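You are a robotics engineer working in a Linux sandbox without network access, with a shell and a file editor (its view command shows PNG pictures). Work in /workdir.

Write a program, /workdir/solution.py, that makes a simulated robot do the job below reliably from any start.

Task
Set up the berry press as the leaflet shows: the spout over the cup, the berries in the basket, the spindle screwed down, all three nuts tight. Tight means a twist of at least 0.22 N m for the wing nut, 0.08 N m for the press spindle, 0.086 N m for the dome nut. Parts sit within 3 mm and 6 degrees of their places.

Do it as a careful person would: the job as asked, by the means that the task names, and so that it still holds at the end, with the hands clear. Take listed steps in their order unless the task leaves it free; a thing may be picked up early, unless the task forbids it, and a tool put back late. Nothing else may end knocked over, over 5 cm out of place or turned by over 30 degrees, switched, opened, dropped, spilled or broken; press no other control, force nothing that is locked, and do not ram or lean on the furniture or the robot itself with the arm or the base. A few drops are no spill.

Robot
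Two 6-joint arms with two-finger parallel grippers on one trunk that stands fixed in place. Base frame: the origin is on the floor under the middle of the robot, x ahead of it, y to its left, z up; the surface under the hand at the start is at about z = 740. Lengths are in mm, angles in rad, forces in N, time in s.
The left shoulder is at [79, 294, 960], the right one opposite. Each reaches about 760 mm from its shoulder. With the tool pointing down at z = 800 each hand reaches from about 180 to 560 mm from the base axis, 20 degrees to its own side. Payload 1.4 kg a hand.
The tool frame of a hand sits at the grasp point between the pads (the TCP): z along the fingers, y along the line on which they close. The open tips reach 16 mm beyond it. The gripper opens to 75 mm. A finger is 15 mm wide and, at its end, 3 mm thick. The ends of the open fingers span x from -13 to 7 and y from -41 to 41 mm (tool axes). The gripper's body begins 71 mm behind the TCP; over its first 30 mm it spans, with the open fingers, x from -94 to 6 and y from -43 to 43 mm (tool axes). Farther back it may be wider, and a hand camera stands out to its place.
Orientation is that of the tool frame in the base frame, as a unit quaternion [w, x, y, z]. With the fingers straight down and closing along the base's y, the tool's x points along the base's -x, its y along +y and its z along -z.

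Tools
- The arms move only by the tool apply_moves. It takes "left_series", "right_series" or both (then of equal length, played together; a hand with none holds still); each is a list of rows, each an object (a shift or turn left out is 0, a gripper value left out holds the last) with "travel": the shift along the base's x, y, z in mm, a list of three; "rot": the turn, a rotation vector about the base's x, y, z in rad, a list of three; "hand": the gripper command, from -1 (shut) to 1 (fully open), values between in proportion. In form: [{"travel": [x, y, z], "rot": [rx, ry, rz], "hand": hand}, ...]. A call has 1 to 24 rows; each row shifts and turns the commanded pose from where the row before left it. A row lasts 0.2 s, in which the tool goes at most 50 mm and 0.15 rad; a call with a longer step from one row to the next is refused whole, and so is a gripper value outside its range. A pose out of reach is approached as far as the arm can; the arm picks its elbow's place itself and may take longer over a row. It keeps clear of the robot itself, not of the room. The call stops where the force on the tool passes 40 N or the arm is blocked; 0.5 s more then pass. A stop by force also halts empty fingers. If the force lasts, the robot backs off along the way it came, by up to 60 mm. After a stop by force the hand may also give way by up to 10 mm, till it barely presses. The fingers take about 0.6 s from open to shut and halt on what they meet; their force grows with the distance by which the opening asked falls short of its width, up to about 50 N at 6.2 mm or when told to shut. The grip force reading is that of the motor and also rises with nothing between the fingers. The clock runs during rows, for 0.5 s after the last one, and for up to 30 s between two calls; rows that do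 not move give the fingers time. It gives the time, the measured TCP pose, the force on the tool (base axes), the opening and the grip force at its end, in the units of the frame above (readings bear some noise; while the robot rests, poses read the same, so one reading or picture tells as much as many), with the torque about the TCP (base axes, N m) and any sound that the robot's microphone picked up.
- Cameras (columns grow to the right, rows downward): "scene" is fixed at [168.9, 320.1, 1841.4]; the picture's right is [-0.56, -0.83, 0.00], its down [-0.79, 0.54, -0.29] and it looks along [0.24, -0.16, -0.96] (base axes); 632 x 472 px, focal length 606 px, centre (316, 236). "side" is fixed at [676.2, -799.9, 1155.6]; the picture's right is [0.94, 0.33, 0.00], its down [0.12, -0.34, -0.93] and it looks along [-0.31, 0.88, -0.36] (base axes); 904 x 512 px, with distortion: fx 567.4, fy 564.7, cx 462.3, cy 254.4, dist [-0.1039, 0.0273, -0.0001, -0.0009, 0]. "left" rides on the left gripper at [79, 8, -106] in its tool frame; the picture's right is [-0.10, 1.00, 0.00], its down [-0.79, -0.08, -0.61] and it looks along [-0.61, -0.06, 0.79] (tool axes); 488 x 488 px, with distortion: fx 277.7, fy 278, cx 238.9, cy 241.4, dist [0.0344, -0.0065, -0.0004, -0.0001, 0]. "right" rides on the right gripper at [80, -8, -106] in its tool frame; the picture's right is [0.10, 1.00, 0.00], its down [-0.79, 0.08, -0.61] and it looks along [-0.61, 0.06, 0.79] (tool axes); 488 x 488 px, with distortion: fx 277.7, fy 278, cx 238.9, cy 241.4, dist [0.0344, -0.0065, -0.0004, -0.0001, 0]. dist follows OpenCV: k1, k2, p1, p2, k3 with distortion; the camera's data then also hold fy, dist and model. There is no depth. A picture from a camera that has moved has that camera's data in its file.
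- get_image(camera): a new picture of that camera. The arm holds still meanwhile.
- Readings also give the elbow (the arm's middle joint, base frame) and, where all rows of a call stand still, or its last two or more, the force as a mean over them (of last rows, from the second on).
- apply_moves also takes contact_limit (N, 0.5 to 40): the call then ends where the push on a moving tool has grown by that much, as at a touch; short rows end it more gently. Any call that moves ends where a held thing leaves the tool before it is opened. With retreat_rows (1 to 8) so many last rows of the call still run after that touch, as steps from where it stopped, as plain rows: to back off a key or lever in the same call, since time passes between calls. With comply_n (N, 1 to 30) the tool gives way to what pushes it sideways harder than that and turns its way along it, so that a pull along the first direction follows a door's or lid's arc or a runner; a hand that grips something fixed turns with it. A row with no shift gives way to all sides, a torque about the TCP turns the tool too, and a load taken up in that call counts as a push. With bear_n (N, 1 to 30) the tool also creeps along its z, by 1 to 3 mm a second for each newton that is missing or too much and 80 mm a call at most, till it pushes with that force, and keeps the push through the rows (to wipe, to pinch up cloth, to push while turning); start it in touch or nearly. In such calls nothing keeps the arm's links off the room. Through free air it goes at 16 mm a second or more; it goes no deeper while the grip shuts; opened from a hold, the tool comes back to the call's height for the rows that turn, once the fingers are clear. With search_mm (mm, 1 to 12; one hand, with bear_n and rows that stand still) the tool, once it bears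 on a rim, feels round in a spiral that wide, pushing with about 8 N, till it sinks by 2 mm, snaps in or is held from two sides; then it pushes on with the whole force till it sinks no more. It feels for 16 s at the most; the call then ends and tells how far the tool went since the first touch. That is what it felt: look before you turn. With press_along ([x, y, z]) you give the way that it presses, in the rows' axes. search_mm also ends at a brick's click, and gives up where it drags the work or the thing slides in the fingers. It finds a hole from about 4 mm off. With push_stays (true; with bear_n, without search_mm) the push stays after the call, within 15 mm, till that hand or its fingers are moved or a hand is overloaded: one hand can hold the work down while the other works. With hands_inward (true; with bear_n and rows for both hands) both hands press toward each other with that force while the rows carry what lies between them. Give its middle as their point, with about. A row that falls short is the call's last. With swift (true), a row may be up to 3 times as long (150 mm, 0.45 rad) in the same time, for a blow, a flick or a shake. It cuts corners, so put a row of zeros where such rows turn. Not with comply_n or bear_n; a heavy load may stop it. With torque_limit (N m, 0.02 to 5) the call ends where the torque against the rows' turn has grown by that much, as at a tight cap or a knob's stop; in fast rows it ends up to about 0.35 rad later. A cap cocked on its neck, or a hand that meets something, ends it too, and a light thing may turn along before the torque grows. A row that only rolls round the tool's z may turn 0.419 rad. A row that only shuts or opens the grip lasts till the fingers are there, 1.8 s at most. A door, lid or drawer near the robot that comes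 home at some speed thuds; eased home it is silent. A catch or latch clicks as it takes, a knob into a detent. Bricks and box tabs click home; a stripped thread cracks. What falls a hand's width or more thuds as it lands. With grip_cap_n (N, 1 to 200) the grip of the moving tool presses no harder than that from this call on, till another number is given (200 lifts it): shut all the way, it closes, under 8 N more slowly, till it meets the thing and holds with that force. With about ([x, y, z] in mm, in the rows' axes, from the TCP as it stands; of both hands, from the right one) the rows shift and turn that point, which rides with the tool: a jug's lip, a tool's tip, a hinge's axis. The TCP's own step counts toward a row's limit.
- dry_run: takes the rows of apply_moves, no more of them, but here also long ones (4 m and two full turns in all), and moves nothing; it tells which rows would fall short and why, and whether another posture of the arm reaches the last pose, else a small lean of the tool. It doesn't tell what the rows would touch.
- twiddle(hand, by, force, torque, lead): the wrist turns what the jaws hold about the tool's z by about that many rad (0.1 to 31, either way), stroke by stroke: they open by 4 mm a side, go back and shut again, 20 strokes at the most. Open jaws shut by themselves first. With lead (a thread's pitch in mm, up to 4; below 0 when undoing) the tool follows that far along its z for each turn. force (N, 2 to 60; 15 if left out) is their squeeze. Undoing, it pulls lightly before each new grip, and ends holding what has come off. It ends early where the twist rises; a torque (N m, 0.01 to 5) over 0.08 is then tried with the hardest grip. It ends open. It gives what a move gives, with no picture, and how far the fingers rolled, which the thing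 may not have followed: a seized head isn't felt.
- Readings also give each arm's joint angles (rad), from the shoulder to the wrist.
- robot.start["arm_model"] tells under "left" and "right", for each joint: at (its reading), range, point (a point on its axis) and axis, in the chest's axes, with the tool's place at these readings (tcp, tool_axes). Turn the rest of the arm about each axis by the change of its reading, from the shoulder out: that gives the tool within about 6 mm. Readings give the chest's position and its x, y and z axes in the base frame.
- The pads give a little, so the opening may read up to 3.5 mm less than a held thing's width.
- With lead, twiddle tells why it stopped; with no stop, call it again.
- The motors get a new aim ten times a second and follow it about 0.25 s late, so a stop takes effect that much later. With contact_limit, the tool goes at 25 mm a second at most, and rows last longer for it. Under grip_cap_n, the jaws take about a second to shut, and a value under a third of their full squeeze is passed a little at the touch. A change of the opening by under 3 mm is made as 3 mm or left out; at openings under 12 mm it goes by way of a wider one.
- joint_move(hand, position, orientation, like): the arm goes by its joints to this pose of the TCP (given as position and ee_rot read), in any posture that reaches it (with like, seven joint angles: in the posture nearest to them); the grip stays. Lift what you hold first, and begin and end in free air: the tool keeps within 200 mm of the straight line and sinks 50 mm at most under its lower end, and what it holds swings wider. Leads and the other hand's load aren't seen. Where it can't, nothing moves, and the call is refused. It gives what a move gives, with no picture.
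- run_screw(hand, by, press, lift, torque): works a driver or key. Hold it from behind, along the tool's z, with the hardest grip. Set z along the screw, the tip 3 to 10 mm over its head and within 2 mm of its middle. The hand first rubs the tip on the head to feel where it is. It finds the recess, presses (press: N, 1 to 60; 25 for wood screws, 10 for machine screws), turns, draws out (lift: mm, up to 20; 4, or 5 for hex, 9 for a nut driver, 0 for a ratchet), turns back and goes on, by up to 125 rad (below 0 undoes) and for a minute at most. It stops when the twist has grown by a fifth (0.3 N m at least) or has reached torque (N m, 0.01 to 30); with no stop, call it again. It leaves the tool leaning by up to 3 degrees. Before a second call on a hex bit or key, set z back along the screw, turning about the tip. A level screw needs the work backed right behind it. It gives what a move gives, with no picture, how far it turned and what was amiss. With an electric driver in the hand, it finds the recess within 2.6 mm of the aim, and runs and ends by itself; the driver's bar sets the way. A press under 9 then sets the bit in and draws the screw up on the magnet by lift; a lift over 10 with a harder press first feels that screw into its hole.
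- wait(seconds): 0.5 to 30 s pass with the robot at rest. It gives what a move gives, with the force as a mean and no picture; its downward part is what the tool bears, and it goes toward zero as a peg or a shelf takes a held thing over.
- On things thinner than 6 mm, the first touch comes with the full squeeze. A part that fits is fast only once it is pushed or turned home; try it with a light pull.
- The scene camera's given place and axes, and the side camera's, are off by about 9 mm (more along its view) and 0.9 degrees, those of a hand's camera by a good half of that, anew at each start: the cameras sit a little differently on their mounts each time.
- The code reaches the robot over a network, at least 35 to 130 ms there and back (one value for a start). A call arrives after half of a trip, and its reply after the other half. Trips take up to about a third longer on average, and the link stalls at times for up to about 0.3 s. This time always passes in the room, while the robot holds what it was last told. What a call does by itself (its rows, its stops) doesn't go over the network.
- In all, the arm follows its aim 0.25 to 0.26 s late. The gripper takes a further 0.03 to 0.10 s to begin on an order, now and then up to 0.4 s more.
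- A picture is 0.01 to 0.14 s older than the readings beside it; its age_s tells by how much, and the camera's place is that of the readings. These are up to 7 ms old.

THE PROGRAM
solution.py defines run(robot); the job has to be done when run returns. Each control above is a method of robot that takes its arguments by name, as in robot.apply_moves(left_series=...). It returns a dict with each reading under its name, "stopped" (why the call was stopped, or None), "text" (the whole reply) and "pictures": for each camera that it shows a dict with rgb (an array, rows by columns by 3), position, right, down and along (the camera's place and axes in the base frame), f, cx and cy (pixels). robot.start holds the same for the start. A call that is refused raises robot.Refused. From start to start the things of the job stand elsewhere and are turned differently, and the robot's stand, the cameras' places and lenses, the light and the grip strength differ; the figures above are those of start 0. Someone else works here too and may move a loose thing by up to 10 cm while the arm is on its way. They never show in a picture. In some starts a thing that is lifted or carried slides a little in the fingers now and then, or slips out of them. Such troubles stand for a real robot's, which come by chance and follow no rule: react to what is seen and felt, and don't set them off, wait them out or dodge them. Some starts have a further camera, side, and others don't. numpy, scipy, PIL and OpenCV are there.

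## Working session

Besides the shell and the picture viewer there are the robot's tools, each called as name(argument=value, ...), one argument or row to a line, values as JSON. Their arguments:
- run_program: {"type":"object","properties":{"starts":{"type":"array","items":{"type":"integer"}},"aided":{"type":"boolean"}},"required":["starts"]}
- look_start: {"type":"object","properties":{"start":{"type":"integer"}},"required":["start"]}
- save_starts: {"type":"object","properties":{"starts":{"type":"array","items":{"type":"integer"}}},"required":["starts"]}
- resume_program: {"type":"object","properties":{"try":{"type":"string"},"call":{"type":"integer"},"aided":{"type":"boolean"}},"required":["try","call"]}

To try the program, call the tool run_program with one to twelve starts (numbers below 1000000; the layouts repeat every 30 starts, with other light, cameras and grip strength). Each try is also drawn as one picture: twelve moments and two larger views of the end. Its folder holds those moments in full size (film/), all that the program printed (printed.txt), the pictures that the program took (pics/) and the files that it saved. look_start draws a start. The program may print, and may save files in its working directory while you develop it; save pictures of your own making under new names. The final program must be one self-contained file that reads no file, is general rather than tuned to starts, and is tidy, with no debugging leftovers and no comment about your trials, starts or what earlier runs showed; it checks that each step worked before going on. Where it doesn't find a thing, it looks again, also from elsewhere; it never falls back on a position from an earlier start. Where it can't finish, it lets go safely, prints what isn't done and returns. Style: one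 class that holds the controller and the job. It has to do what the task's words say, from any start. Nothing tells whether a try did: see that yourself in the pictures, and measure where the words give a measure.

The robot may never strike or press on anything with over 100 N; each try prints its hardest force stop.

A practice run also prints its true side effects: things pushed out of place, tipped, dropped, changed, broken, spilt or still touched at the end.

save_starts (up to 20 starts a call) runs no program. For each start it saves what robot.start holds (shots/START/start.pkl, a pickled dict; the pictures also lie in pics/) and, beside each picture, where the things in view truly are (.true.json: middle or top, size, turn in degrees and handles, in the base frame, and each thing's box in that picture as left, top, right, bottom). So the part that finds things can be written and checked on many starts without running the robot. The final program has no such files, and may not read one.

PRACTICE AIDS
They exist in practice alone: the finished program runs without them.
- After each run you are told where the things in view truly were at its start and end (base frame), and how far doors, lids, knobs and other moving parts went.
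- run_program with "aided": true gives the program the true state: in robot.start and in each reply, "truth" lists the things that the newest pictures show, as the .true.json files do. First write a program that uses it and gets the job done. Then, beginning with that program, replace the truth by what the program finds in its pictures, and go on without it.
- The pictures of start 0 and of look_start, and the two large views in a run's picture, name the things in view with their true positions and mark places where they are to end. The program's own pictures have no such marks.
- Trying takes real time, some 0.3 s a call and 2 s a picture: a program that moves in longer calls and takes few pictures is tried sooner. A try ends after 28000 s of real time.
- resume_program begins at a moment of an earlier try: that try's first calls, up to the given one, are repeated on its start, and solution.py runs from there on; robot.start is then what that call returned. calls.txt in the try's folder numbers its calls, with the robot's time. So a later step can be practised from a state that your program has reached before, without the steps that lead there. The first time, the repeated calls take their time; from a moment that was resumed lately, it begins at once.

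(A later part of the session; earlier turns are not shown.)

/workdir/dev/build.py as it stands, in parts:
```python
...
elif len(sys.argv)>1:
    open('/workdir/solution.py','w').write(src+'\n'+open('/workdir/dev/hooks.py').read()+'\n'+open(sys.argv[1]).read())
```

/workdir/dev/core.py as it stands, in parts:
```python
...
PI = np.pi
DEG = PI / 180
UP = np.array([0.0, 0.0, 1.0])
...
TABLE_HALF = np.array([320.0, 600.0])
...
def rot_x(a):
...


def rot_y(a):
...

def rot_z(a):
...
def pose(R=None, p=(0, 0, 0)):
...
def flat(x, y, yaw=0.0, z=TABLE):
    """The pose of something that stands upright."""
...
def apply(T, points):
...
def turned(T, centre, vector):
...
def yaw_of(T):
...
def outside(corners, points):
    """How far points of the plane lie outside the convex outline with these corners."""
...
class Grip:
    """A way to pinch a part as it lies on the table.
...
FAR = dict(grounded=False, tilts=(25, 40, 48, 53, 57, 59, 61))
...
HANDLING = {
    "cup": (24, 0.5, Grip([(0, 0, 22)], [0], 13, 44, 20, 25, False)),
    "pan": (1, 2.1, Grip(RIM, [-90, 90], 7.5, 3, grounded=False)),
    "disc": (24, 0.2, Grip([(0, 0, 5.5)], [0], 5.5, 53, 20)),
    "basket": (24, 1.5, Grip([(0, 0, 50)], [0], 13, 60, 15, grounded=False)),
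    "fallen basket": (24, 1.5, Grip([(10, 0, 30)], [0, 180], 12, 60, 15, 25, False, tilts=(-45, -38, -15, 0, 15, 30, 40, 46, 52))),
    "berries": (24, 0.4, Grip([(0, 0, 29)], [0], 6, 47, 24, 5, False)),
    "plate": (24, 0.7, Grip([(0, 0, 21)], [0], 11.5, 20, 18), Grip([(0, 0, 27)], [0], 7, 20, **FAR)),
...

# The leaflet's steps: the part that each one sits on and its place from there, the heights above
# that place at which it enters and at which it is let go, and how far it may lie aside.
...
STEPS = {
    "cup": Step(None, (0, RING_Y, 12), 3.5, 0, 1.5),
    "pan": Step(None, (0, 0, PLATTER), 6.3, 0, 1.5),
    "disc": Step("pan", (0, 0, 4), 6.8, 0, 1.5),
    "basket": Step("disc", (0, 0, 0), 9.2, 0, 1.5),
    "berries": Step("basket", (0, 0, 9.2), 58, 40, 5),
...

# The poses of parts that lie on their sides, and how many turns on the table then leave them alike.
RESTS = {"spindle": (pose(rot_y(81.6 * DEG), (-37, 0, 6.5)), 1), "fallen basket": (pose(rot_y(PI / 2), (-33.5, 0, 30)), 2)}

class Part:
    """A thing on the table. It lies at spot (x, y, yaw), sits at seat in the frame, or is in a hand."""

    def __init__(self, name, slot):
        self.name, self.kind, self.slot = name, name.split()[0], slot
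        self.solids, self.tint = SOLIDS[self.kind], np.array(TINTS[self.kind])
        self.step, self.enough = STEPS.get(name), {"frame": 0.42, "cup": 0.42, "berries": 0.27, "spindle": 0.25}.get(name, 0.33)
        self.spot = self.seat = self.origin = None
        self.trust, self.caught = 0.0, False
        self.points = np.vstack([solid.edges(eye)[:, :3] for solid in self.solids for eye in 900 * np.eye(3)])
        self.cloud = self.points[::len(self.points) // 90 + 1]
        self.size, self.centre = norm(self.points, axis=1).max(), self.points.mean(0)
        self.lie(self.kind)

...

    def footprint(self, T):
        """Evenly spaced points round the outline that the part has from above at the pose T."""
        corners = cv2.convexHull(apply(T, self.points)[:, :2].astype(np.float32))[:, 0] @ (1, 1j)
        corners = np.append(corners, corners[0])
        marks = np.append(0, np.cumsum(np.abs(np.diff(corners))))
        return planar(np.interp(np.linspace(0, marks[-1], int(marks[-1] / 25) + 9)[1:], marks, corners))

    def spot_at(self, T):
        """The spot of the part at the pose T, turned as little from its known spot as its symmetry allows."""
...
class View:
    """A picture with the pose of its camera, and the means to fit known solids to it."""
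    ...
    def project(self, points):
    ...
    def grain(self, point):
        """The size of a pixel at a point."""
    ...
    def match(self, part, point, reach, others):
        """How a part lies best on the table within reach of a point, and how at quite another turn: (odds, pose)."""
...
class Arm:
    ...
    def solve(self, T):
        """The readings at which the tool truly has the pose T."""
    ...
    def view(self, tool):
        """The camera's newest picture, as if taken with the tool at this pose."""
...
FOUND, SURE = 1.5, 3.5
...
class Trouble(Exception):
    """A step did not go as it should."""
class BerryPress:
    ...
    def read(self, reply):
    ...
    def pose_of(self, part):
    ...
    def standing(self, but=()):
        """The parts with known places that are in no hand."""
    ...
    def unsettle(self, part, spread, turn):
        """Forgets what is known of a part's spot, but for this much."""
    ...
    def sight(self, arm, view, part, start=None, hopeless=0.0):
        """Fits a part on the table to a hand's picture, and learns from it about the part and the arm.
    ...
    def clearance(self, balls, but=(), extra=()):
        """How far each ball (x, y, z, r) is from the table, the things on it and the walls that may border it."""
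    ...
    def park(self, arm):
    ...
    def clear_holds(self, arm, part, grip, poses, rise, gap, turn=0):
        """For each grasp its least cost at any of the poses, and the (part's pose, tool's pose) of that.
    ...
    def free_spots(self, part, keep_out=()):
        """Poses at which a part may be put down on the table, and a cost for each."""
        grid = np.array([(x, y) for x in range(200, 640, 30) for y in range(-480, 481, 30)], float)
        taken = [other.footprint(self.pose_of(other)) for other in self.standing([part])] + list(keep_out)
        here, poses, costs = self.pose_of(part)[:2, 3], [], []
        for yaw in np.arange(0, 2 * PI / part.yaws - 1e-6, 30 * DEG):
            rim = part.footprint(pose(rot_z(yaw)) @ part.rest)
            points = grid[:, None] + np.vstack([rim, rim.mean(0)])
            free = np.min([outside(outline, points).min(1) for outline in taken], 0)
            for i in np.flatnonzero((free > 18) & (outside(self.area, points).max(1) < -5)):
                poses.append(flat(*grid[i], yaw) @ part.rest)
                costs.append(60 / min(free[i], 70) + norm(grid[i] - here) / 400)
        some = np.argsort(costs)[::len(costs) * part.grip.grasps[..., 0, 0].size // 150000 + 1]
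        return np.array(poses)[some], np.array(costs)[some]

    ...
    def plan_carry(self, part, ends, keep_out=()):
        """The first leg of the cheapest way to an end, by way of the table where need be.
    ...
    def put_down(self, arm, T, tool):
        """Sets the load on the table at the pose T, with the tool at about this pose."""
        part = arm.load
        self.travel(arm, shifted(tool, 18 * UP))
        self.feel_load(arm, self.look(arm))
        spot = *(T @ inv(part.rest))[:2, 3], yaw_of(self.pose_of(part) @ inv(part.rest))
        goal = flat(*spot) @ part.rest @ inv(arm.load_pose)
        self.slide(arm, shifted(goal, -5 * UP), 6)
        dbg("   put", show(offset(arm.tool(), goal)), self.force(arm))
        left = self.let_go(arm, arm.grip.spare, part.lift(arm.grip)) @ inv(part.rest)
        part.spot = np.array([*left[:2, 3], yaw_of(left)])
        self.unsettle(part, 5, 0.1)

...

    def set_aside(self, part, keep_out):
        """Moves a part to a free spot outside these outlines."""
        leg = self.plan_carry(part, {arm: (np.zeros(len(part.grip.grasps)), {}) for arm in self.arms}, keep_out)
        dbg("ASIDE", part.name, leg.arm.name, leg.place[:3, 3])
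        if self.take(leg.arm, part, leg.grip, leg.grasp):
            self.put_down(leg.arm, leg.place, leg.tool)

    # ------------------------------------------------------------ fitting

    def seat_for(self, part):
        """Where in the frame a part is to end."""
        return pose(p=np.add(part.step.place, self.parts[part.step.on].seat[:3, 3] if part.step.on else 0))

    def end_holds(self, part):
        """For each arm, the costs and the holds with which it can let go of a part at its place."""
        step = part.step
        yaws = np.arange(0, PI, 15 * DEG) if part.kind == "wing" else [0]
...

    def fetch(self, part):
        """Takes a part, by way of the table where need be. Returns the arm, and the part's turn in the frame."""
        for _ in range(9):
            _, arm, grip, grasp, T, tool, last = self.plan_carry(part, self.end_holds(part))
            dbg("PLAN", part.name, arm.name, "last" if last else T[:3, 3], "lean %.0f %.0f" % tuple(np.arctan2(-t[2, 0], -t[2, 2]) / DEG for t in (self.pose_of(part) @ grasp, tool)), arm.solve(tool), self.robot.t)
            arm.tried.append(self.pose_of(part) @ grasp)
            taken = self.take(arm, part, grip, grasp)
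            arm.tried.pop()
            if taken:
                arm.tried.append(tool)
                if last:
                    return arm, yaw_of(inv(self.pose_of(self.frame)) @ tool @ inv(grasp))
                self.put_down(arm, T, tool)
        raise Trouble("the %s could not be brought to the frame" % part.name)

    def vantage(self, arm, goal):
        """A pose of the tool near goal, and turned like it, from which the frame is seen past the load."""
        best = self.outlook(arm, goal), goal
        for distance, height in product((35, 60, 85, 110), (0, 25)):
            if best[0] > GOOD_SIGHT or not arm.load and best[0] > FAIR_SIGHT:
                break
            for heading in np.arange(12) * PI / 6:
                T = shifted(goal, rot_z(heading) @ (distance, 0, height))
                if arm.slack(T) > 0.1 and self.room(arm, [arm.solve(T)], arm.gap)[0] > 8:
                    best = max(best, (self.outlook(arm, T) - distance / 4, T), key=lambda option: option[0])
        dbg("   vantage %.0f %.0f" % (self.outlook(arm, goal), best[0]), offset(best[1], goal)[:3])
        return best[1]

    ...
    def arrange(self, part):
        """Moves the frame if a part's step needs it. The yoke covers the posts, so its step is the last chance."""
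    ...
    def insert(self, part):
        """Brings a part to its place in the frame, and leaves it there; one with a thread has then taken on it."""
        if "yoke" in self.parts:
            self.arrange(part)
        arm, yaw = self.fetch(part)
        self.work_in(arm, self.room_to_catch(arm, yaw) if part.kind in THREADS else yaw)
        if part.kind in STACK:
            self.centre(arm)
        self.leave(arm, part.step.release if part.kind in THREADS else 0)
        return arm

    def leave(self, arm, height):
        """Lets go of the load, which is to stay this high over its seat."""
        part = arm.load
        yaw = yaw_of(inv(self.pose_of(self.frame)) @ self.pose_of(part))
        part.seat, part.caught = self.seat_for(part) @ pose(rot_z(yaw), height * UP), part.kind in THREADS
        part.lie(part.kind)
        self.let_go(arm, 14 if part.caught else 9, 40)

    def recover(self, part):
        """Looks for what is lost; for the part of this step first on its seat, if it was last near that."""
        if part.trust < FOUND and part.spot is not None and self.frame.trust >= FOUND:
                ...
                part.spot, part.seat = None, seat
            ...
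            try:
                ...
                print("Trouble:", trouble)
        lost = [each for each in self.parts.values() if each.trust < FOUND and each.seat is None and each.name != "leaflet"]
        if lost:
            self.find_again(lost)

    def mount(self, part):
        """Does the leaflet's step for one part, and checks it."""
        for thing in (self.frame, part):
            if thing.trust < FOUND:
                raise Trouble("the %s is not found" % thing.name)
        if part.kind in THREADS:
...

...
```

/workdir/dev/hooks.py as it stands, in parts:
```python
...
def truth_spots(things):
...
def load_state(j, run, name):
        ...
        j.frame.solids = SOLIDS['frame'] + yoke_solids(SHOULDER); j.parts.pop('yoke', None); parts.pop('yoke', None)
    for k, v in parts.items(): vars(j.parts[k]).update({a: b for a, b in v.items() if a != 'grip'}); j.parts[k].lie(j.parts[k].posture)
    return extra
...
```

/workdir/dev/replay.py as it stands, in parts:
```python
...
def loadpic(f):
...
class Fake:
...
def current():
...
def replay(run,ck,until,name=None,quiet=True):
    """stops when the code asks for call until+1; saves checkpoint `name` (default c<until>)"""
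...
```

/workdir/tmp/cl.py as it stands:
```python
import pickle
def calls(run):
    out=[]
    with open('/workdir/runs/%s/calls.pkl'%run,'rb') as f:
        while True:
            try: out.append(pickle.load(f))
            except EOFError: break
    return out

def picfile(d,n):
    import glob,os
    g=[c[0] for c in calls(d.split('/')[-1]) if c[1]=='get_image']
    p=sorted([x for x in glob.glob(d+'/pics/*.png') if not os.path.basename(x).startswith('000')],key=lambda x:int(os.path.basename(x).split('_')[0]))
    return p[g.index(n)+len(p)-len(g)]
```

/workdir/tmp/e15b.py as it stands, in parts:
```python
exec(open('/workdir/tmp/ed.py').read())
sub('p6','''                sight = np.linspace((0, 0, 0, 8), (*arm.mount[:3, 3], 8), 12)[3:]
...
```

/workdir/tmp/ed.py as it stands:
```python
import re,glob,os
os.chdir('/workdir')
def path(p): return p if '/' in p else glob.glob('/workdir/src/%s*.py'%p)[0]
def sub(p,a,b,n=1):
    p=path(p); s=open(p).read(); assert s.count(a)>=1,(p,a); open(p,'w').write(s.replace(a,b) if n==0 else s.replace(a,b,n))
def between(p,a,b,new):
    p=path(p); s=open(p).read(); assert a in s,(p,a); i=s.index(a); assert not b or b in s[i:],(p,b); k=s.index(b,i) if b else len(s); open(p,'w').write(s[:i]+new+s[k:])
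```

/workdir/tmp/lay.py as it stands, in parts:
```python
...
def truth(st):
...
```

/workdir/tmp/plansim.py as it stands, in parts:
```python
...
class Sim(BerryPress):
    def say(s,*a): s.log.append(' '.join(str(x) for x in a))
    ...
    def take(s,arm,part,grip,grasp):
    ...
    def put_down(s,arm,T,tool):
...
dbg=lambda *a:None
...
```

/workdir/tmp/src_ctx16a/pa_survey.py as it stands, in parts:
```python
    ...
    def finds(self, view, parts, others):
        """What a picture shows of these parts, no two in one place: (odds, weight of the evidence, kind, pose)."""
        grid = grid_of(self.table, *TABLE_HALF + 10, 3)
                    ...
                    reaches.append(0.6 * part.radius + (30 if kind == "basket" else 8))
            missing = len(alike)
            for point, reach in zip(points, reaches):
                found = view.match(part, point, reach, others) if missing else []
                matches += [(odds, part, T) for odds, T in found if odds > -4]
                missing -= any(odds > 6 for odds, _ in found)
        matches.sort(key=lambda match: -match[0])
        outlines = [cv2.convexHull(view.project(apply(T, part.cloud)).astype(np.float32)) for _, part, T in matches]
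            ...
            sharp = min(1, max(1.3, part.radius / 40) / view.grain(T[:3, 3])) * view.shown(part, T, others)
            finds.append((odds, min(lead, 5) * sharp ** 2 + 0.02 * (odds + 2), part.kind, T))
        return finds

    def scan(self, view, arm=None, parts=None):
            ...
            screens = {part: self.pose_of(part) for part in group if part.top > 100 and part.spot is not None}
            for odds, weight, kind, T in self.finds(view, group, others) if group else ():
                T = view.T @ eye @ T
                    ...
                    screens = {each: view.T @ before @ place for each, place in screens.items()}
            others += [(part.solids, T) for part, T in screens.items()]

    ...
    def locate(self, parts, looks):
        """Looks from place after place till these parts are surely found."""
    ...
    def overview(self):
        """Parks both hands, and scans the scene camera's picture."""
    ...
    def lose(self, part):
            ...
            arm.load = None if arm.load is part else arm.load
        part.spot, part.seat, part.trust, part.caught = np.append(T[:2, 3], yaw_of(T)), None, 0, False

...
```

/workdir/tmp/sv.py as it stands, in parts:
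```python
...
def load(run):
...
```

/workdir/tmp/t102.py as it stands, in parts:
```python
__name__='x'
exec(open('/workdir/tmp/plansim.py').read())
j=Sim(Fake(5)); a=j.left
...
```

View /workdir/tmp/a.jpg

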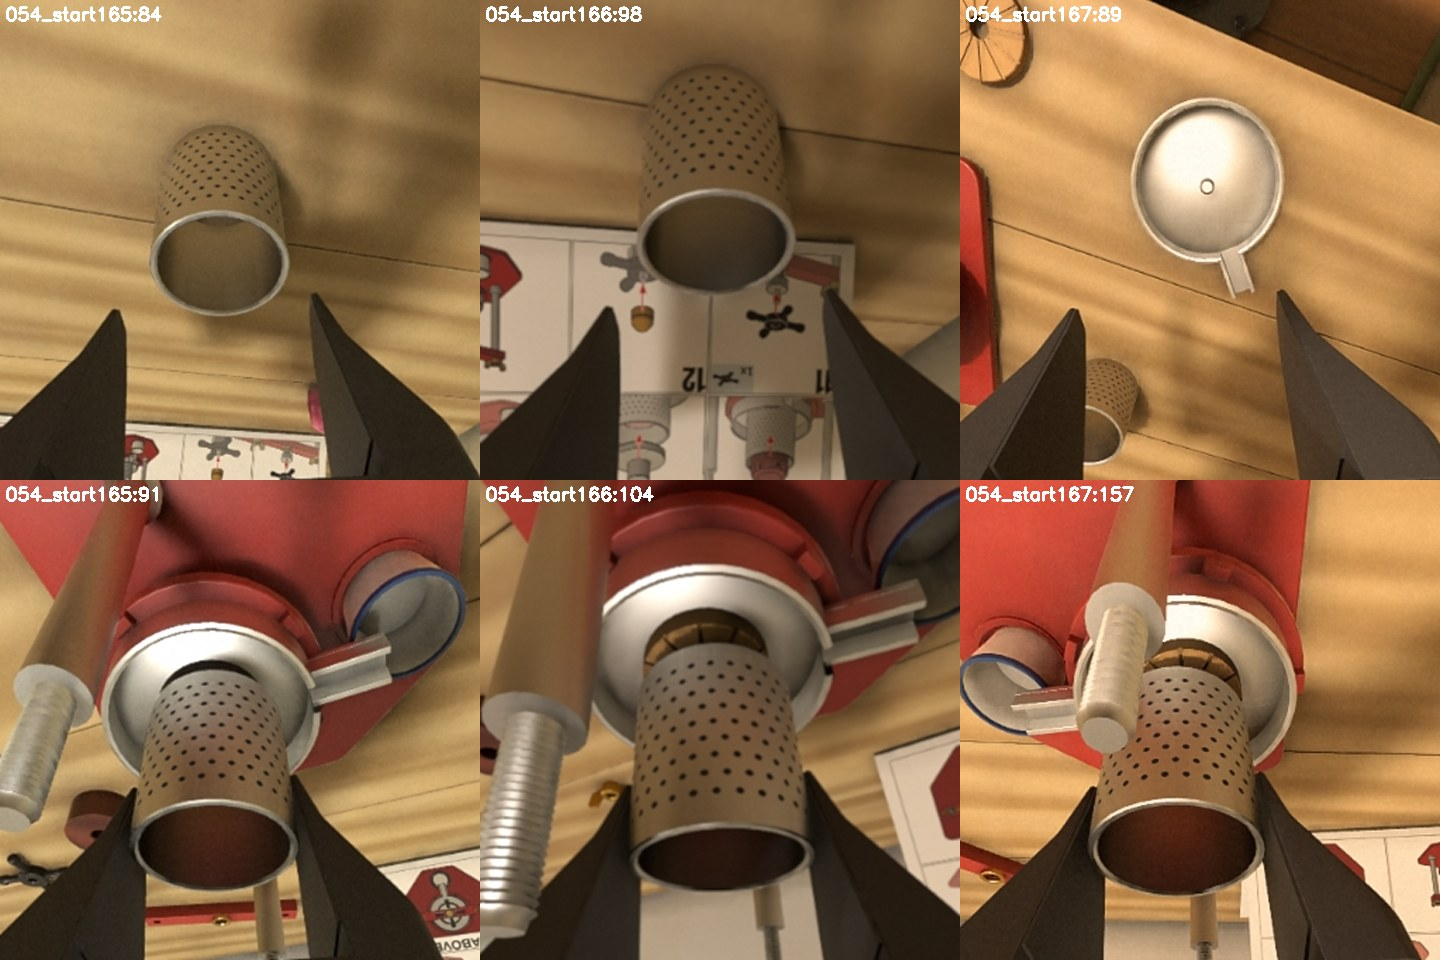

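```bash
cd /workdir && cat > tmp/t110.py <<'E'
exec(open('/workdir/dev/replay.py').read())
M=current(); globals().update({k:v for k,v in M.items() if k not in ('Fake','Refused','__name__')})
out=[]
for run,n in (('054_start165',91),('054_start166',104),('054_start166',98)):
    d='/workdir/runs/'+run; f=open(d+'/fits/%04d.pkl'%n,'rb'); L=[]
    try:
        while 1: L.append(pickle.load(f))
    except EOFError: pass
    x=[l for l in L if l['part']=='basket'][-1]; v=View(loadpic(picfile(d,n)),x['cam']); T=x['T']
    e=apply(inv(T),x['cam'][:3,3]); a0=np.arctan2(e[1],e[0])
    a,z=np.meshgrid(a0+np.arange(-30,30,0.2)/30,np.arange(72,-5,-0.2))
    P=apply(T,np.stack([30*np.cos(a),30*np.sin(a),z],-1))
    im=cv2.remap(v.rgb[:,:,::-1].copy(),v.project(P).astype(np.float32),None,cv2.INTER_CUBIC)
    for zz in (0,67): im[int((72-zz)*5),:30]=(0,255,0)
    out.append(im)
cv2.imwrite('tmp/a.jpg',np.hstack(out))
E
python3 tmp/t110.py
```

```text
(no output)
```

View /workdir/tmp/a.jpg

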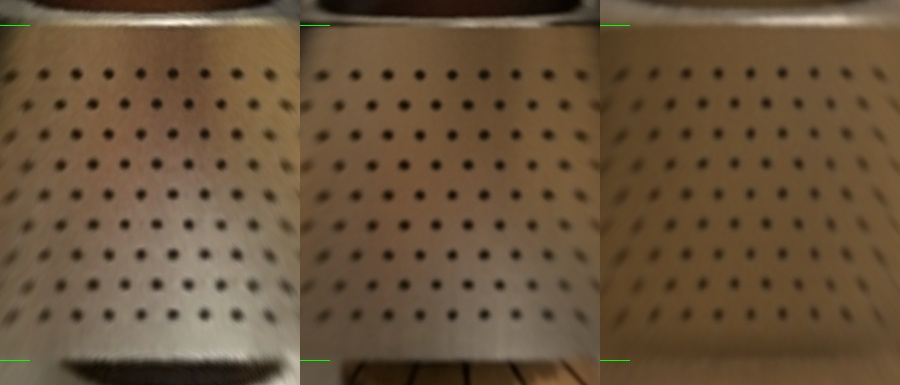

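```bash
cd /workdir && cp -r src tmp/src_ctx17a && cat > tmp/e1.py <<'E'
exec(open('/workdir/tmp/ed.py').read())
sub('p2','''    "fallen basket": (24, 1.5, Grip([(10, 0, 30)], [0, 180], 12, 60, 15, 25, False, tilts=(-45, -38, -15, 0, 15, 30, 40, 46, 52))),
''','')
sub('p2','''# The leaflet's steps''','''# The parts that may tip over when they fall: the tilt in degrees at which they then lie, top toward -x,
# the grip that stands them up again, and grips that only serve to turn them or bring them nearer.
STEEP = dict(tilts=(-42, -36, -15, 0, 20, 35, 44, 50, 54))
FALLEN = {
    "cup": (85, Grip([(-2, 0, 22)], [0, 180], 12, 45, 20, 25, False, **STEEP)),
    "basket": (90, Grip([(-10, 0, 30)], [0, 180], 12, 60, 15, grounded=False, **STEEP),
               Grip([(-24, 0, 31)], [0], 6, 60, 15, **FAR), Grip([(0, 0, 33)], [*range(-105, -74, 15), *range(75, 106, 15)], 8, 67, 8, **FAR)),
    "yoke": (90, Grip([(-16, 0, 12)], [0], 12, 24, 14, tilts=(48, 52)), Grip([(2.4, y, 14) for y in (-30, 30)], [-90, 90], 14, 15.5)),
    "wing": (125, Grip([(-5, 0, 4)], [0, 180], 4, 41, **STEEP)),
    "dome": (93, Grip([(0, 0, 9.5)], [0, 180], 9.5, 19, **STEEP)),
}

# The leaflet's steps''')
between('p2','# The poses of parts that lie on their sides','class Part:','''# The spindle lies on its side from the start.
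SPINDLE_REST = pose(rot_y(81.6 * DEG), (-37, 0, 6.5))


''')
sub('p2','''        self.trust, self.caught = 0.0, False
''','''        self.trust, self.caught, self.fell = 0.0, False, False
''')
between('p2','        self.lie(self.kind)','    def footprint','''        self.lie(0)

    def tipped(self, tilt):
        """The pose in which the part touches the table at this tilt, with its middle over the origin."""
        R = rot_z(-PI / 2 * bool(tilt)) @ rot_x(tilt * DEG)
        heights = self.points[:, 2]
        return pose(R, (*-R[:2, 2] * heights.max() / 2, heights.min() - (self.points @ R[2]).min()))

    def lie(self, tilt):
        """Sets the tilt at which the part lies on the table, and the grips that go with that. Returns the part."""
        self.turns, self.weight, *self.grips = HANDLING.get(self.kind, (24 if self.kind == "holder" else 1, 0))
        self.tilt, self.rest, self.yaws = tilt, self.tipped(tilt), self.turns
        self.alike = np.array([pose(rot_z(2 * PI * k / self.turns)) for k in range(1 if tilt else self.turns)])
        if tilt:
            self.grips, self.yaws = FALLEN[self.kind][1:], 2 if self.kind == "basket" else 1
        elif self.kind == "spindle":
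            self.rest, self.yaws = SPINDLE_REST, 1
        self.grip = self.grips[0] if self.grips else None
        self.top = apply(self.rest, self.points)[:, 2].max()
        self.radius = norm(apply(self.rest, self.points)[:, :2], axis=1).max()
        for grip in self.grips:
            grip.grasps = self.alike[:None if grip is self.grip else self.yaws] @ (inv(self.rest) @ grip.pinches)[:, None]
            grip.strains = (self.weight * np.cross(grip.pinches[:, :3, 3], grip.pinches[:, :3, 1])[:, 2] / 170) ** 2 + grip.risk
        return self

    def guises(self):
        """Copies of the part in each way in which it may lie after a fall."""
        return [copy(self).lie(tilt) for tilt in (0, *FALLEN.get(self.kind, ())[:1])]

''')
# survey
sub('pa','''(odds, weight of the evidence, kind, pose)''','''(odds, weight of the evidence, guise, pose)''')
sub('pa','''            missing = len(alike)
            for point, reach in zip(points, reaches):
                found = view.match(part, point, reach, others) if missing else []
                matches += [(odds, part, T) for odds, T in found if odds > -4]
                missing -= any(odds > 6 for odds, _ in found)
''','''            missing, guises = len(alike), part.guises() if any(each.fell for each in alike) else [part]
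            for point, reach in zip(points, reaches):
                found = [(odds - 0.5 * bool(guise.tilt), guise, T)
                         for guise in guises if missing for odds, T in view.match(guise, point, reach, others)]
                matches += [match for match in found if match[0] > -4]
                missing -= any(match[0] > 6 for match in found)
''')
sub('pa','''0.02 * (odds + 2), part.kind, T))''','''0.02 * (odds + 2), part, T))''')
between('pa','            for odds, weight, kind, T in self.finds','            others += [','''            for odds, weight, seen, T in self.finds(view, group, others) if group else ():
                T = view.T @ eye @ T
                alike = [part for part in group if part.kind == seen.kind]
                same = [part for part in alike if part.spot is not None and part.tilt == seen.tilt and norm(
                    (part.spot_at(T) - part.spot) * (1, 1, 100)) < 20 + 0.1 * part.radius + 10 * view.grain(T[:3, 3])]
                part = max(same, key=lambda part: part.trust) if same else min(alike, key=lambda part: part.trust, default=None)
                dbg("   find", seen.kind, seen.tilt, "%.1f %.1f" % (odds, weight), part and part.name, "same" * len(same), T[:2, 3])
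                if part is None or not same and weight < part.trust:
                    continue
                group = [each for each in group if each is not part]
                if part.tilt != seen.tilt:
                    part.lie(seen.tilt).spot = None
                if not same or part.trust < min(weight, 1):
                    part.spot, part.trust = part.spot_at(T), part.trust * bool(same)
                    self.unsettle(part, 25, 0.15)
                part.trust += weight if arm else min(weight, 1.5)
                if odds > 2 or part.top > 100:
                    screens[part] = T
                if arm and weight > 0.5 and part.name != "leaflet":
                    before, spot = inv(view.T), part.spot_at(T)
                    start = flat(*spot, (T @ inv(part.rest))[2, 3]) @ part.rest
                    if self.sight(arm, view, part, start) is None and weight > 2 and part.top < 100:
                        part.spot = spot
                        self.unsettle(part, 10, 0.15)
                    screens = {each: view.T @ before @ place for each, place in screens.items()}
''')
between('pa','        part.spot, part.seat, part.trust, part.caught = np.append','ZZZZ' if 0 else '','''        part.spot, part.seat = np.append(T[:2, 3], yaw_of(T)), None
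        part.trust, part.caught, part.fell = 0, False, True

    def find_again(self, parts):
        """Looks for parts that aren't where they were thought to be. What isn't found may have tipped over."""
        for part in parts:
            part.trust = 0
            self.unsettle(part, 60, 1)
        self.overview()
        self.locate(parts, 14)
        for part in parts:
            part.fell |= part.trust < FOUND
''')
# handling
sub('p7','''        spot = *(T @ inv(part.rest))[:2, 3], yaw_of(self.pose_of(part) @ inv(part.rest))
        goal = flat(*spot) @ part.rest @ inv(arm.load_pose)
''','''        goal = turned(T, T[:3, 3], yaw_of(self.pose_of(part) @ inv(T)) * UP) @ inv(arm.load_pose)
''')
sub('p7','''    # ------------------------------------------------------------ fitting
''','''    def stand_up(self, part):
        """Turns a fallen part back by a quarter turn, from which it comes to stand, and finds it anew."""
        poses = self.free_spots(part)[0] @ inv(part.rest) @ part.tipped(max(part.tilt - 90, 1e-6))
        ends = {arm: self.clear_holds(arm, part, part.grip, poses, 45, part.grip.open) for arm in self.arms}
        leg = self.bring(part, lambda: ends)
        self.put_down(leg.arm, leg.place, leg.tool)
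        self.find_again([part.lie(0)])

    # ------------------------------------------------------------ fitting
''')
between('p7','    def fetch(self, part):','    def vantage','''    def bring(self, part, ends):
        """Takes a part for the last leg of its way to one of ends(), by way of the table where need be. Returns that leg."""
        for _ in range(9):
            leg = _, arm, grip, grasp, T, tool, last = self.plan_carry(part, ends())
            dbg("PLAN", part.name, arm.name, "last" if last else T[:3, 3], "lean %.0f %.0f" % tuple(np.arctan2(-t[2, 0], -t[2, 2]) / DEG for t in (self.pose_of(part) @ grasp, tool)), arm.solve(tool), self.robot.t)
            arm.tried.append(self.pose_of(part) @ grasp)
            taken = self.take(arm, part, grip, grasp)
            arm.tried.pop()
            if taken:
                arm.tried.append(tool)
                if last:
                    return leg
                self.put_down(arm, T, tool)
        raise Trouble("the %s could not be brought to its place" % part.name)

''')
sub('pb','''        if "yoke" in self.parts:
            self.arrange(part)
        arm, yaw = self.fetch(part)
''','''        if "yoke" in self.parts:
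            self.arrange(part)
        leg = self.bring(part, partial(self.end_holds, part))
        arm, yaw = leg.arm, yaw_of(inv(self.pose_of(self.frame)) @ leg.tool @ inv(leg.grasp))
''')
sub('pb','''        part.lie(part.kind)
''','')
sub('pb','''        for thing in (self.frame, part):
            if thing.trust < FOUND:
''','''        for each in self.standing():
            if each.tilt and each.trust >= FOUND and each.kind == part.kind:
                self.stand_up(each)
        for thing in (self.frame, part):
            if thing.trust < FOUND or thing.tilt:
''')
sub('pb','''        lost = [each for each in self.parts.values() if each.trust < FOUND and each.seat is None and each.name != "leaflet"]
        if lost:
            self.find_again(lost)
''','''        loose = [each for each in self.parts.values() if each.seat is None and each.name != "leaflet"]
        lost = {each.kind for each in loose if each.trust < FOUND}
        if lost:
            self.find_again([each for each in loose if each.kind in lost])
''')
sub('p6','''np.arange(0, 2 * PI / part.yaws - 1e-6, 30 * DEG)''','''np.arange(-PI, PI - 1e-6, 30 * DEG * part.yaws) / part.yaws''')
sub('dev/hooks.py','''j.parts[k].lie(j.parts[k].posture)''','''j.parts[k].lie(v.get('tilt', 90 * (v.get('posture') == 'fallen basket')))''')
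E
python3 tmp/e1.py && sed -n '/def lose/,$p' src/pa_survey.py && cat src/p9_drag.py | head -80 && cat tmp/plansim.py
```

```text
    def lose(self, part):
        """Notes that a part has left a hand or its seat, and may be anywhere near."""
        T = self.pose_of(part)
        dbg("LOST", part.name, T[:3, 3])
        for arm in self.arms:
            arm.load = None if arm.load is part else arm.load
        part.spot, part.seat = np.append(T[:2, 3], yaw_of(T)), None
        part.trust, part.caught, part.fell = 0, False, True

    def find_again(self, parts):
        """Looks for parts that aren't where they were thought to be. What isn't found may have tipped over."""
        for part in parts:
            part.trust = 0
            self.unsettle(part, 60, 1)
        self.overview()
        self.locate(parts, 14)
        for part in parts:
            part.fell |= part.trust < FOUND

    # ------------------------------------------------------------ moving the frame

    @staticmethod
    def beam_points(spots):
        """The posts and the press axis of a frame at each of these spots, as complex numbers."""
        return (spots[..., :2] @ (1, 1j))[..., None] + np.exp(1j * spots[..., 2:]) * (-POST_X, 0, POST_X)

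    def overreach(self, spots):
        """How far a frame at each of these spots stands beyond where the hands can screw on it."""
        distances = np.min([np.abs(self.beam_points(spots) - complex(*arm.base[:2])) for arm in self.arms], 0)
        return (distances - (437, 475, 437)).max(-1)

    def crowding(self, part, spots):
        """How much too near a frame at each of these spots stands to a part, or to the nearer arm's way there."""
        here = complex(*part.spot[:2])
        base = min((complex(*arm.base[:2]) for arm in self.arms), key=lambda base: abs(here - base))
        points = (self.beam_points(spots) - here) * abs(base - here) / (base - here)
        aside = np.abs(points - np.clip(points.real, 0, max(abs(base - here) - 330, 0)))
        return np.maximum(135 - np.abs(points), 75 - aside).max(-1)

    @staticmethod
    def towed(spot, post, heading, length):
        """The spots of a frame whose post at this x is drawn so far this way: it follows like a trailer."""
        hitch = np.array([post, 15.0])
        bend = wrap(spot[2] + np.arctan2(hitch[1], hitch[0]) - heading)
        yaw = spot[2] - bend + 2 * np.arctan(np.tan(bend / 2) * np.exp(-length / 170))
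        x = spot[0] + post * (np.cos(spot[2]) - np.cos(yaw)) + length * np.cos(heading)
        y = spot[1] + post * (np.sin(spot[2]) - np.sin(yaw)) + length * np.sin(heading)
        return np.where(np.abs(bend)[..., None] < 115 * DEG, np.stack([x, y, yaw], -1), np.nan)

    @staticmethod
    def post_hold(arm, point):
        return pinch(np.array([point[0], point[1], TABLE + 108]), arm.bearing(point), 40 * DEG, 9)

    def plan_pulls(self, measure):
        """The cheapest series of pulls that makes a measure of the frame's spot negative, and the parts in its way."""
        loose = [part for part in self.standing([self.frame]) if part.seat is None]
        outlines = [part.footprint(self.pose_of(part)) for part in loose]
        rims, firsts = np.vstack(outlines) @ (1, 1j), np.cumsum([0, *map(len, outlines[:-1])])
        efforts = np.array([self.take_cost(part) for part in loose])
        prices = np.clip(efforts - 3, 3, 1e3)
        plate, feet = np.array(BASE_PLATE), np.array([80, -80, 40j, -55j])
        headings, lengths = np.meshgrid(np.arange(0, 2 * PI, 12 * DEG), np.arange(0, 261, 20.0), indexing="ij")
        beam, best = [(0.0, self.frame.spot, np.zeros(len(loose), bool), [])], (np.inf,)
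        for _ in range(3):
            options = []
            for (cost, spot, cleared, pulls), post in product(beam, (-POST_X, POST_X)):
                spots = self.towed(spot, post, headings, lengths)
                middle, turn = spots[..., :2] @ (1, 1j), np.exp(1j * spots[..., 2])
                gaps = np.minimum.reduceat(outside(plate, planar((rims - middle[..., None]) * turn[..., None].conj())), firsts, -1)
                struck = cleared | np.logical_or.accumulate(gaps < np.minimum(gaps[:, :1] - 2, 8 + lengths[..., None] / 10), 1)
                brink = outside(self.area, planar(middle[..., None] + turn[..., None] * feet)).max(-1)
                rear = (middle[..., None] + turn[..., None] * (plate @ (1, 1j))).real.min(-1) - STAND[0]
                able = (brink < np.maximum(brink[:, :1], -2)) & (rear > np.minimum(rear[:, :1] - 1, 45))
                able[:, 0] = True
                shortfall = measure(spots)
                costs = cost + 1.5 + lengths / 80 + (struck & ~cleared) @ prices
                for arm in self.arms:
                    way = np.abs(middle + turn * post - complex(*arm.base[:2]))
                    within = np.logical_and.accumulate(able & (way > 260) & (way < 615), 1) & (lengths > 30)
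                    hopes = np.where(within, costs + np.maximum(shortfall + 25, 0) / 12, np.inf)
                    for i, k in enumerate(hopes.argmin(1)):
                        pull = Pull(arm, post, headings[i, k], lengths[i, k], spots[i, :k + 1])
                        options.append((hopes[i, k], shortfall[i, k], costs[i, k], spots[i, k], struck[i, k], pulls + [pull]))
            beam = []
            for hope, shortfall, *state in sorted(options, key=lambda option: option[0]):
                if hope > 500 or len(beam) == 25:
                    break
                if self.can_pull(state[3][-1]):
                    beam.append(state)
                    if shortfall < -8 and hope < best[0]:
                        best = hope, state[3], [part for part, hit in zip(loose, state[2]) if hit]
        if len(best) == 1:
            return [], []
        spot, self.frame.spot = self.frame.spot, best[1][-1].spots[-1]
        blocked = [part for part, effort in zip(loose, efforts) if self.take_cost(part) > max(effort + 1, AWKWARD)]
        self.frame.spot = spot
        return best[1], best[2] + blocked

exec(open('/workdir/tmp/dry.py').read())
class Sim(BerryPress):
    def say(s,*a): s.log.append(' '.join(str(x) for x in a))
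    def travel(s,arm,goal,gap=None):
        c,nar=s.route(arm,goal,max(gap or 0,arm.gap)); p,w=s.resample(arm,c,10,.1); r=s.room(arm,p,max(gap or 0,arm.gap)).min()
        if r<1 or nar: s.say('(tight %.0f)'%r)
        arm.q=arm.solve(goal); arm.gap=gap or arm.gap
    def take(s,arm,part,grip,grasp):
        s.make_way(arm); T=s.pose_of(part); s.travel(arm,shifted(T@grasp,part.lift(grip)*UP),grip.open)
        arm.q=arm.solve(shifted(T@grasp,.5*part.lift(grip)*UP)); arm.load,arm.grip,arm.load_pose,arm.gap=part,grip,inv(grasp),grip.width; part.spot=None
        s.say(part.name+':'+arm.name[0]+'%.0f'%(np.arctan2(-(T@grasp)[2,0],-(T@grasp)[2,2])/DEG)+'L'*(grip is not part.grip)); return True
    def put_down(s,arm,T,tool):
        s.travel(arm,shifted(tool,18*UP)); p=arm.load; arm.load=None; L=T@inv(p.rest); p.spot=np.array([*L[:2,3],yaw_of(L)]); arm.q=arm.solve(shifted(tool,p.lift(arm.grip)*UP)); s.say('>')
    def draw(s,pull):
        arm=pull.arm; s.make_way(arm); s.travel(arm,shifted(s.post_hold(arm,apply(s.pose_of(s.frame),(pull.post,0,0))),50*UP),44)
        s.frame.spot=s.towed(s.frame.spot,pull.post,pull.heading,np.array(min(pull.length,140))); s.say('PULL%.0f'%min(pull.length,140))
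        arm.q=arm.solve(shifted(s.post_hold(arm,apply(s.pose_of(s.frame),(pull.post,0,0))),50*UP))
    def work_in(s,arm,yaw):
        tool=s.pose_of(s.frame)@s.seat_for(arm.load)@pose(rot_z(yaw))@inv(arm.load_pose); s.travel(arm,shifted(tool,(arm.load.step.entry+11)*UP))
        tool=shifted(tool,arm.load.step.release*UP); arm.q=arm.solve(tool); g=s.room(arm,[arm.q],arm.grip.width+9,load=False)[0]
        s.say('@%.0f'%(np.arctan2(-tool[2,0],-tool[2,2])/DEG)+('(room %.0f)'%g)*bool(g<-1))
    def let_go(s,arm,spare,rise):
        arm.load=None; arm.gap+=spare; T=shifted(arm.tool(),rise*UP)
        arm.q=arm.solve(T if arm.slack(T)>0 else shifted(arm.tool(),15*UP))
    def inspect(s,part,arm=None): return np.zeros(5)
    def centre(s,arm): pass
    def screw_down(s,part):
        arm,hold,lo,hi=s.screwing_hold(part); s.say('S%s%.0f'%(arm.name[0],(hi-lo)/DEG)); part.seat=s.seat_for(part)
import builtins
dbg=lambda *a:None
def sim(st,prep=None):
    j=Sim(Fake(st)); j.log=[]
    for k,s in truth_spots(truth(st)).items(): j.parts[k].spot=s; j.parts[k].trust=9
    corners=apply(j.table,[(*c,0) for c in (TABLE_HALF-35)*list(product((-1,1),repeat=2))])
    j.area=np.vstack([corners[:,:2],*[p.footprint(j.pose_of(p)) for p in j.standing()]])
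    if prep: prep(j)
    t=time.time()
    try:
        for a in j.arms: j.park(a)
        for n in STEPS:
            for a in j.arms: a.tried=[]
            j.mount(j.parts[n])
    except Trouble as e: j.say('TROUBLE',n,e)
    print(st,'%.0fs'%(time.time()-t),' '.join(j.log),flush=True)
if __name__=='__main__':
    for st in eval(sys.argv[1]): sim(st)
```

```bash
cd /workdir && cat > tmp/e1.py <<'E'
exec(open('/workdir/tmp/ed.py').read())
between('p2','    def tipped(self, tilt):','    def lie(','''    def tipped(self, tilt):
        """The pose in which the part touches the table at this tilt, with its middle over the origin."""
        R = rot_z(-PI / 2) @ rot_x(tilt * DEG)
        return pose(R, (*-R[:2, 2] * self.points[:, 2].max() / 2, -(self.points @ R[2]).min()))

''')
sub('p2','self.tilt, self.rest, self.yaws = tilt, self.tipped(tilt), self.turns','self.tilt, self.rest, self.yaws = tilt, pose(), self.turns')
sub('p2','''            self.grips, self.yaws = FALLEN[self.kind][1:], 2 if self.kind == "basket" else 1''','''            self.rest, self.yaws, self.grips = self.tipped(tilt), 2 if self.kind == "basket" else 1, FALLEN[self.kind][1:]''')
sub('p2','''               Grip([(-24, 0, 31)], [0], 6, 60, 15, **FAR), Grip([(0, 0, 33)], [*range(-105, -74, 15), *range(75, 106, 15)], 8, 67, 8, **FAR)),''',
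'''               Grip([(-29, y, 31) for y in (-28.5, 28.5)], range(-36, 37, 12), 6, 2.9, 26, **FAR),
               Grip([(0, 0, 57)], [-90, 90], 8, 67, 8, **FAR)),''')
sub('p7','max(part.tilt - 90, 1e-6)','max(part.tilt - 90, 0)')
sub('p7','''        self.put_down(leg.arm, leg.place, leg.tool)
        self.find_again([part.lie(0)])''','''        part.lie(0)
        self.put_down(leg.arm, leg.place, leg.tool)
        self.find_again([part])''')
sub('pb','''        for each in self.standing():
            if each.tilt and each.trust >= FOUND and each.kind == part.kind:
                self.stand_up(each)
        for thing in (self.frame, part):
            if thing.trust < FOUND or thing.tilt:
                raise Trouble("the %s is not found" % thing.name)
''','''        if part.tilt and part.trust >= FOUND:
            self.stand_up(part)
        for thing in (self.frame, part):
            if thing.trust < FOUND or thing.tilt:
                raise Trouble("the %s is not found standing" % thing.name)
''')
sub('pa','''        part.trust, part.caught, part.fell = 0, False, True
''','''        part.trust, part.caught, part.fell = 0, False, True
        part.lie(0)
''')
E
python3 tmp/e1.py && cat > tmp/t111.py <<'E'
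import sys; argv=sys.argv; __name__='x'
exec(open('/workdir/tmp/plansim.py').read())
Sim.find_again=lambda s,p:None
rng=np.random.default_rng(int(argv[1]))
for st in eval(argv[2]):
  for name in eval(argv[3]):
    j=Sim(Fake(st)); j.log=[]
    for k,s in truth_spots(truth(st)).items(): j.parts[k].spot=s; j.parts[k].trust=9
    corners=apply(j.table,[(*c,0) for c in (TABLE_HALF-35)*list(product((-1,1),repeat=2))])
    j.area=np.vstack([corners[:,:2],*[p.footprint(j.pose_of(p)) for p in j.standing()]])
    for k in list(STEPS)[:list(STEPS).index(name)]:
        p=j.parts[k]; p.seat=j.seat_for(p); p.spot=None
    p=j.parts[name]; s0=p.spot.copy(); p.lie(FALLEN[p.kind][0])
    for _ in range(200):
        p.spot=np.array([*s0[:2]+rng.normal(0,35,2),rng.uniform(-PI,PI)/p.yaws])
        P=apply(j.pose_of(p),p.cloud)+(0,0,3)
        if j.clearance(np.c_[P,0*P[:,0]],[p]).min()>0 and outside(j.area,P[None,:,:2]).max()<10: break
    s=p.spot.copy(); t=time.time()
    try:
        for a in j.arms: j.park(a)
        j.stand_up(p)
    except Trouble as e: j.say('TROUBLE',e)
    print(st,name,s[:2].round(),round(s[2]/DEG),'d %.0f'%min(norm(s[:2]-a.base[:2]) for a in j.arms),'%.0fs'%(time.time()-t),' '.join(j.log),flush=True)
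E
(timeout 550 python3 tmp/t111.py 1 "range(0,30)" "['basket']" > tmp/o1.txt 2>&1 &) ; timeout 550 python3 tmp/t111.py 2 "range(0,12)" "['cup','yoke','wing 1','dome']" > tmp/o2.txt 2>&1; cat tmp/o1.txt tmp/o2.txt
```

```text
Traceback (most recent call last):
  File "/workdir/tmp/t111.py", line 13, in <module>
    p=j.parts[name]; s0=p.spot.copy(); p.lie(FALLEN[p.kind][0])
                                             ^^^^^^
NameError: name 'FALLEN' is not defined
Traceback (most recent call last):
  File "/workdir/tmp/t111.py", line 13, in <module>
    p=j.parts[name]; s0=p.spot.copy(); p.lie(FALLEN[p.kind][0])
                                             ^^^^^^
NameError: name 'FALLEN' is not defined
```

```bash
cd /workdir && cat tmp/dry.py | head -20; cat dev/build.py
```

```text
import sys,pickle,time; sys.path.insert(0,'/workdir/dev'); sys.path.insert(0,'/workdir/tmp')
import os; os.makedirs('/workdir/tmp/w',exist_ok=True); os.chdir('/workdir/tmp/w')
out=sys.stdout
exec(open('/workdir/dev/core.py').read()); exec(open('/workdir/dev/hooks.py').read()); sys.stdout=out
from lay import truth
class Fake:
    def __init__(s,st): s.start=pickle.load(open('/workdir/shots/%d/start.pkl'%st,'rb')); s.n=0; s.t=0
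def world(st):
    j=BerryPress(Fake(st))
    for k,s in truth_spots(truth(st)).items(): j.parts[k].spot=s
    j.area=np.vstack([p.footprint(j.pose_of(p)) for p in j.standing()])
    return j
import glob,sys,re
src=''.join(open(f).read() for f in sorted(glob.glob('/workdir/src/p*.py')))
open('/workdir/dev/core.py','w').write(src)
def clean(src):
    src=src.replace('\n    def note(self, *_):\n        pass\n','')
    src=''.join(l for l in src.splitlines(True) if not re.match(r'\s*(dbg\(|self\.note\()',l))
    compile(src,'solution.py','exec'); assert 'dbg' not in src and 'note(' not in src
    return src
if len(sys.argv)>1 and sys.argv[1]=='final':
    open(sys.argv[2] if len(sys.argv)>2 else '/workdir/solution.py','w').write(clean(src))
elif len(sys.argv)>1:
    open('/workdir/solution.py','w').write(src+'\n'+open('/workdir/dev/hooks.py').read()+'\n'+open(sys.argv[1]).read())
```

```bash
cd /workdir && python3 dev/build.py && export OMP_NUM_THREADS=1 OPENBLAS_NUM_THREADS=1; (timeout 550 python3 tmp/t111.py 1 "range(0,30)" "['basket']" > tmp/o1.txt 2>&1 &) ; timeout 550 python3 tmp/t111.py 2 "range(0,12)" "['cup','yoke','wing 1','dome']" > tmp/o2.txt 2>&1; cat tmp/o1.txt tmp/o2.txt
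```

```text
0 basket [551. 523.] -64 d 539 3s basket:l25L > basket:l54 >
1 basket [147. 737.] -14 d 445 3s basket:l0 > basket:l-42 >
2 basket [416. 517.] 9 d 417 2s basket:l44 >
3 basket [292. 437.] 7 d 270 3s basket:l-0 > basket:l50 >
4 basket [350. 262.] -35 d 293 2s basket:l35 >
5 basket [470. 421.] -17 d 428 3s basket:l54 >
6 basket [341. 228.] 45 d 290 2s basket:r54 >
7 basket [497. 592.] 87 d 526 3s basket:l35 >
8 basket [569. 215.] 7 d 516 1s basket:l54 >
9 basket [332. 491.] 85 d 333 2s basket:l50 >
10 basket [473. 490.] 22 d 454 2s basket:l54 >
11 basket [547. 451.] 75 d 510 2s basket:l50 >
12 basket [615. 493.] -7 d 588 1s basket:l54 >
13 basket [587. 299.] 63 d 527 2s basket:l50 >
14 basket [637. 479.] 61 d 604 2s basket:l54 >
15 basket [379. 387.] 46 d 330 2s basket:l44 >
16 basket [563. 410.] 33 d 515 2s basket:l50 >
17 basket [540. 148.] 54 d 504 3s basket:l20 > basket:l54 >
18 basket [517. 545.] 64 d 519 2s basket:l54 >
19 basket [507. 400.] -5 d 458 2s basket:l44 >
20 basket [287. 445.] 26 d 269 3s basket:l-0 > basket:l-36 >
21 basket [343. 461.] 55 d 325 2s basket:l44 >
22 basket [528. 170.] -3 d 486 2s basket:l54 >
23 basket [491. 515.] 16 d 481 1s basket:l54 >
24 basket [566. 565.] 29 d 571 1s basket:l44 >
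25 basket [488. 329.] -52 d 429 2s basket:l50 >
26 basket [447. 385.] 59 d 396 2s basket:l50 >
27 basket [420. 409.] -33 d 376 2s basket:l50 >
28 basket [290. 418.] -19 d 259 4s basket:l-0 > basket:r54 >
29 basket [685. 330.] -14 d 625 1s basket:l44 >
0 cup [265. 263.] 113 d 208 5s cup:r50 >
0 yoke [ 347. -248.] -81 d 291 3s yoke:l52 TROUBLE no clear way for the left arm
0 wing 1 [359. -26.] -126 d 405 10s wing 1:r20 > wing 1:l50 >
0 dome [ 347. -422.] -28 d 312 9s TROUBLE no hand can carry the dome
1 cup [428. 549.] 66 d 444 5s cup:l20 > cup:l44 >
1 yoke [688. 160.] -55 d 644 2s yoke:l52 (tight -9) >
1 wing 1 [794. 371.] 99 d 737 5s TROUBLE no hand can carry the wing 1
1 dome [581. -40.] -10 d 582 5s TROUBLE no hand can carry the dome
2 cup [234.  88.] 65 d 275 9s cup:l-36 > cup:r54 >
2 yoke [ 588. -123.] -34 d 557 2s yoke:r52 >
2 wing 1 [ 347. -102.] 130 d 349 10s TROUBLE no hand can carry the wing 1
2 dome [524.  14.] 41 d 546 12s TROUBLE no hand can carry the dome
3 cup [506.  47.] 69 d 513 6s cup:r44 >
3 yoke [ 581. -161.] -102 d 539 3s yoke:r15L > yoke:r48 >
3 wing 1 [ 524. -321.] 73 d 465 9s wing 1:r-36 >
3 dome [ 328. -281.] 121 d 269 9s TROUBLE no hand can carry the dome
4 cup [305. 210.] 33 d 261 5s cup:l-0 > cup:r54 >
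4 yoke [ 711. -101.] -109 d 680 2s TROUBLE no hand can carry the yoke
4 wing 1 [ 344. -112.] 37 d 340 8s wing 1:r35 > wing 1:r50 >
4 dome [ 310. -149.] 120 d 292 7s TROUBLE no hand can carry the dome
5 cup [215. 296.] -4 d 155 10s cup:l-15 > cup:l-36 >
5 yoke [ 684. -199.] 157 d 632 3s TROUBLE no hand can carry the yoke
5 wing 1 [616. -94.] 42 d 593 10s wing 1:r50 >
5 dome [ 378. -320.] -98 d 319 12s TROUBLE no hand can carry the dome
6 cup [563. 243.] -165 d 506 5s TROUBLE no hand can carry the cup
6 yoke [ 580. -275.] 102 d 521 3s yoke:r25L > yoke:r48 >
6 wing 1 [ 469. -488.] -176 d 450 8s wing 1:r20 > wing 1:r-36 >
6 dome [305. -94.] 173 d 320 7s TROUBLE no hand can carry the dome
7 cup [280. 359.] -162 d 228 9s cup:l0 > cup:l-36 >
7 yoke [ 670. -268.] 8 d 611 2s yoke:r52 >
7 wing 1 [298.  88.] -104 d 319 13s wing 1:r20 > wing 1:l50 >
7 dome [ 229. -334.] 166 d 172 10s TROUBLE no hand can carry the dome
8 cup [416. 457.] 145 d 389 5s cup:l0 > cup:l-36 >
8 yoke [ 691. -115.] -161 d 658 1s TROUBLE no hand can carry the yoke
8 wing 1 [ 597. -240.] -149 d 540 7s wing 1:r20 > wing 1:r-36 >
8 dome [ 347. -301.] -41 d 287 5s TROUBLE no hand can carry the dome
9 cup [343. 406.] 117 d 303 5s cup:l0 > cup:l-36 >
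9 yoke [ 565. -334.] -34 d 506 2s yoke:r52 >
9 wing 1 [303. -81.] 138 d 327 9s wing 1:r0 > wing 1:l50 >
9 dome [ 374. -123.] -111 d 361 7s TROUBLE no hand can carry the dome
10 cup [273. 351.] -142 d 219 8s cup:l0 > cup:l-36 >
10 yoke [ 440. -377.] 62 d 388 2s yoke:r48 >
10 wing 1 [ 287. -248.] -12 d 233 9s wing 1:r0 > wing 1:l50 >
10 dome [ 285. -184.] 168 d 254 8s TROUBLE no hand can carry the dome
11 cup [379. 112.] -149 d 371 6s cup:l0 > cup:r44 >
11 yoke [ 677. -141.] 46 d 637 1s yoke:r52 >
11 wing 1 [ 325. -160.] 25 d 300 9s wing 1:r-0 > wing 1:l50 >
11 dome [ 444. -390.] 86 d 394 7s TROUBLE no hand can carry the dome
```

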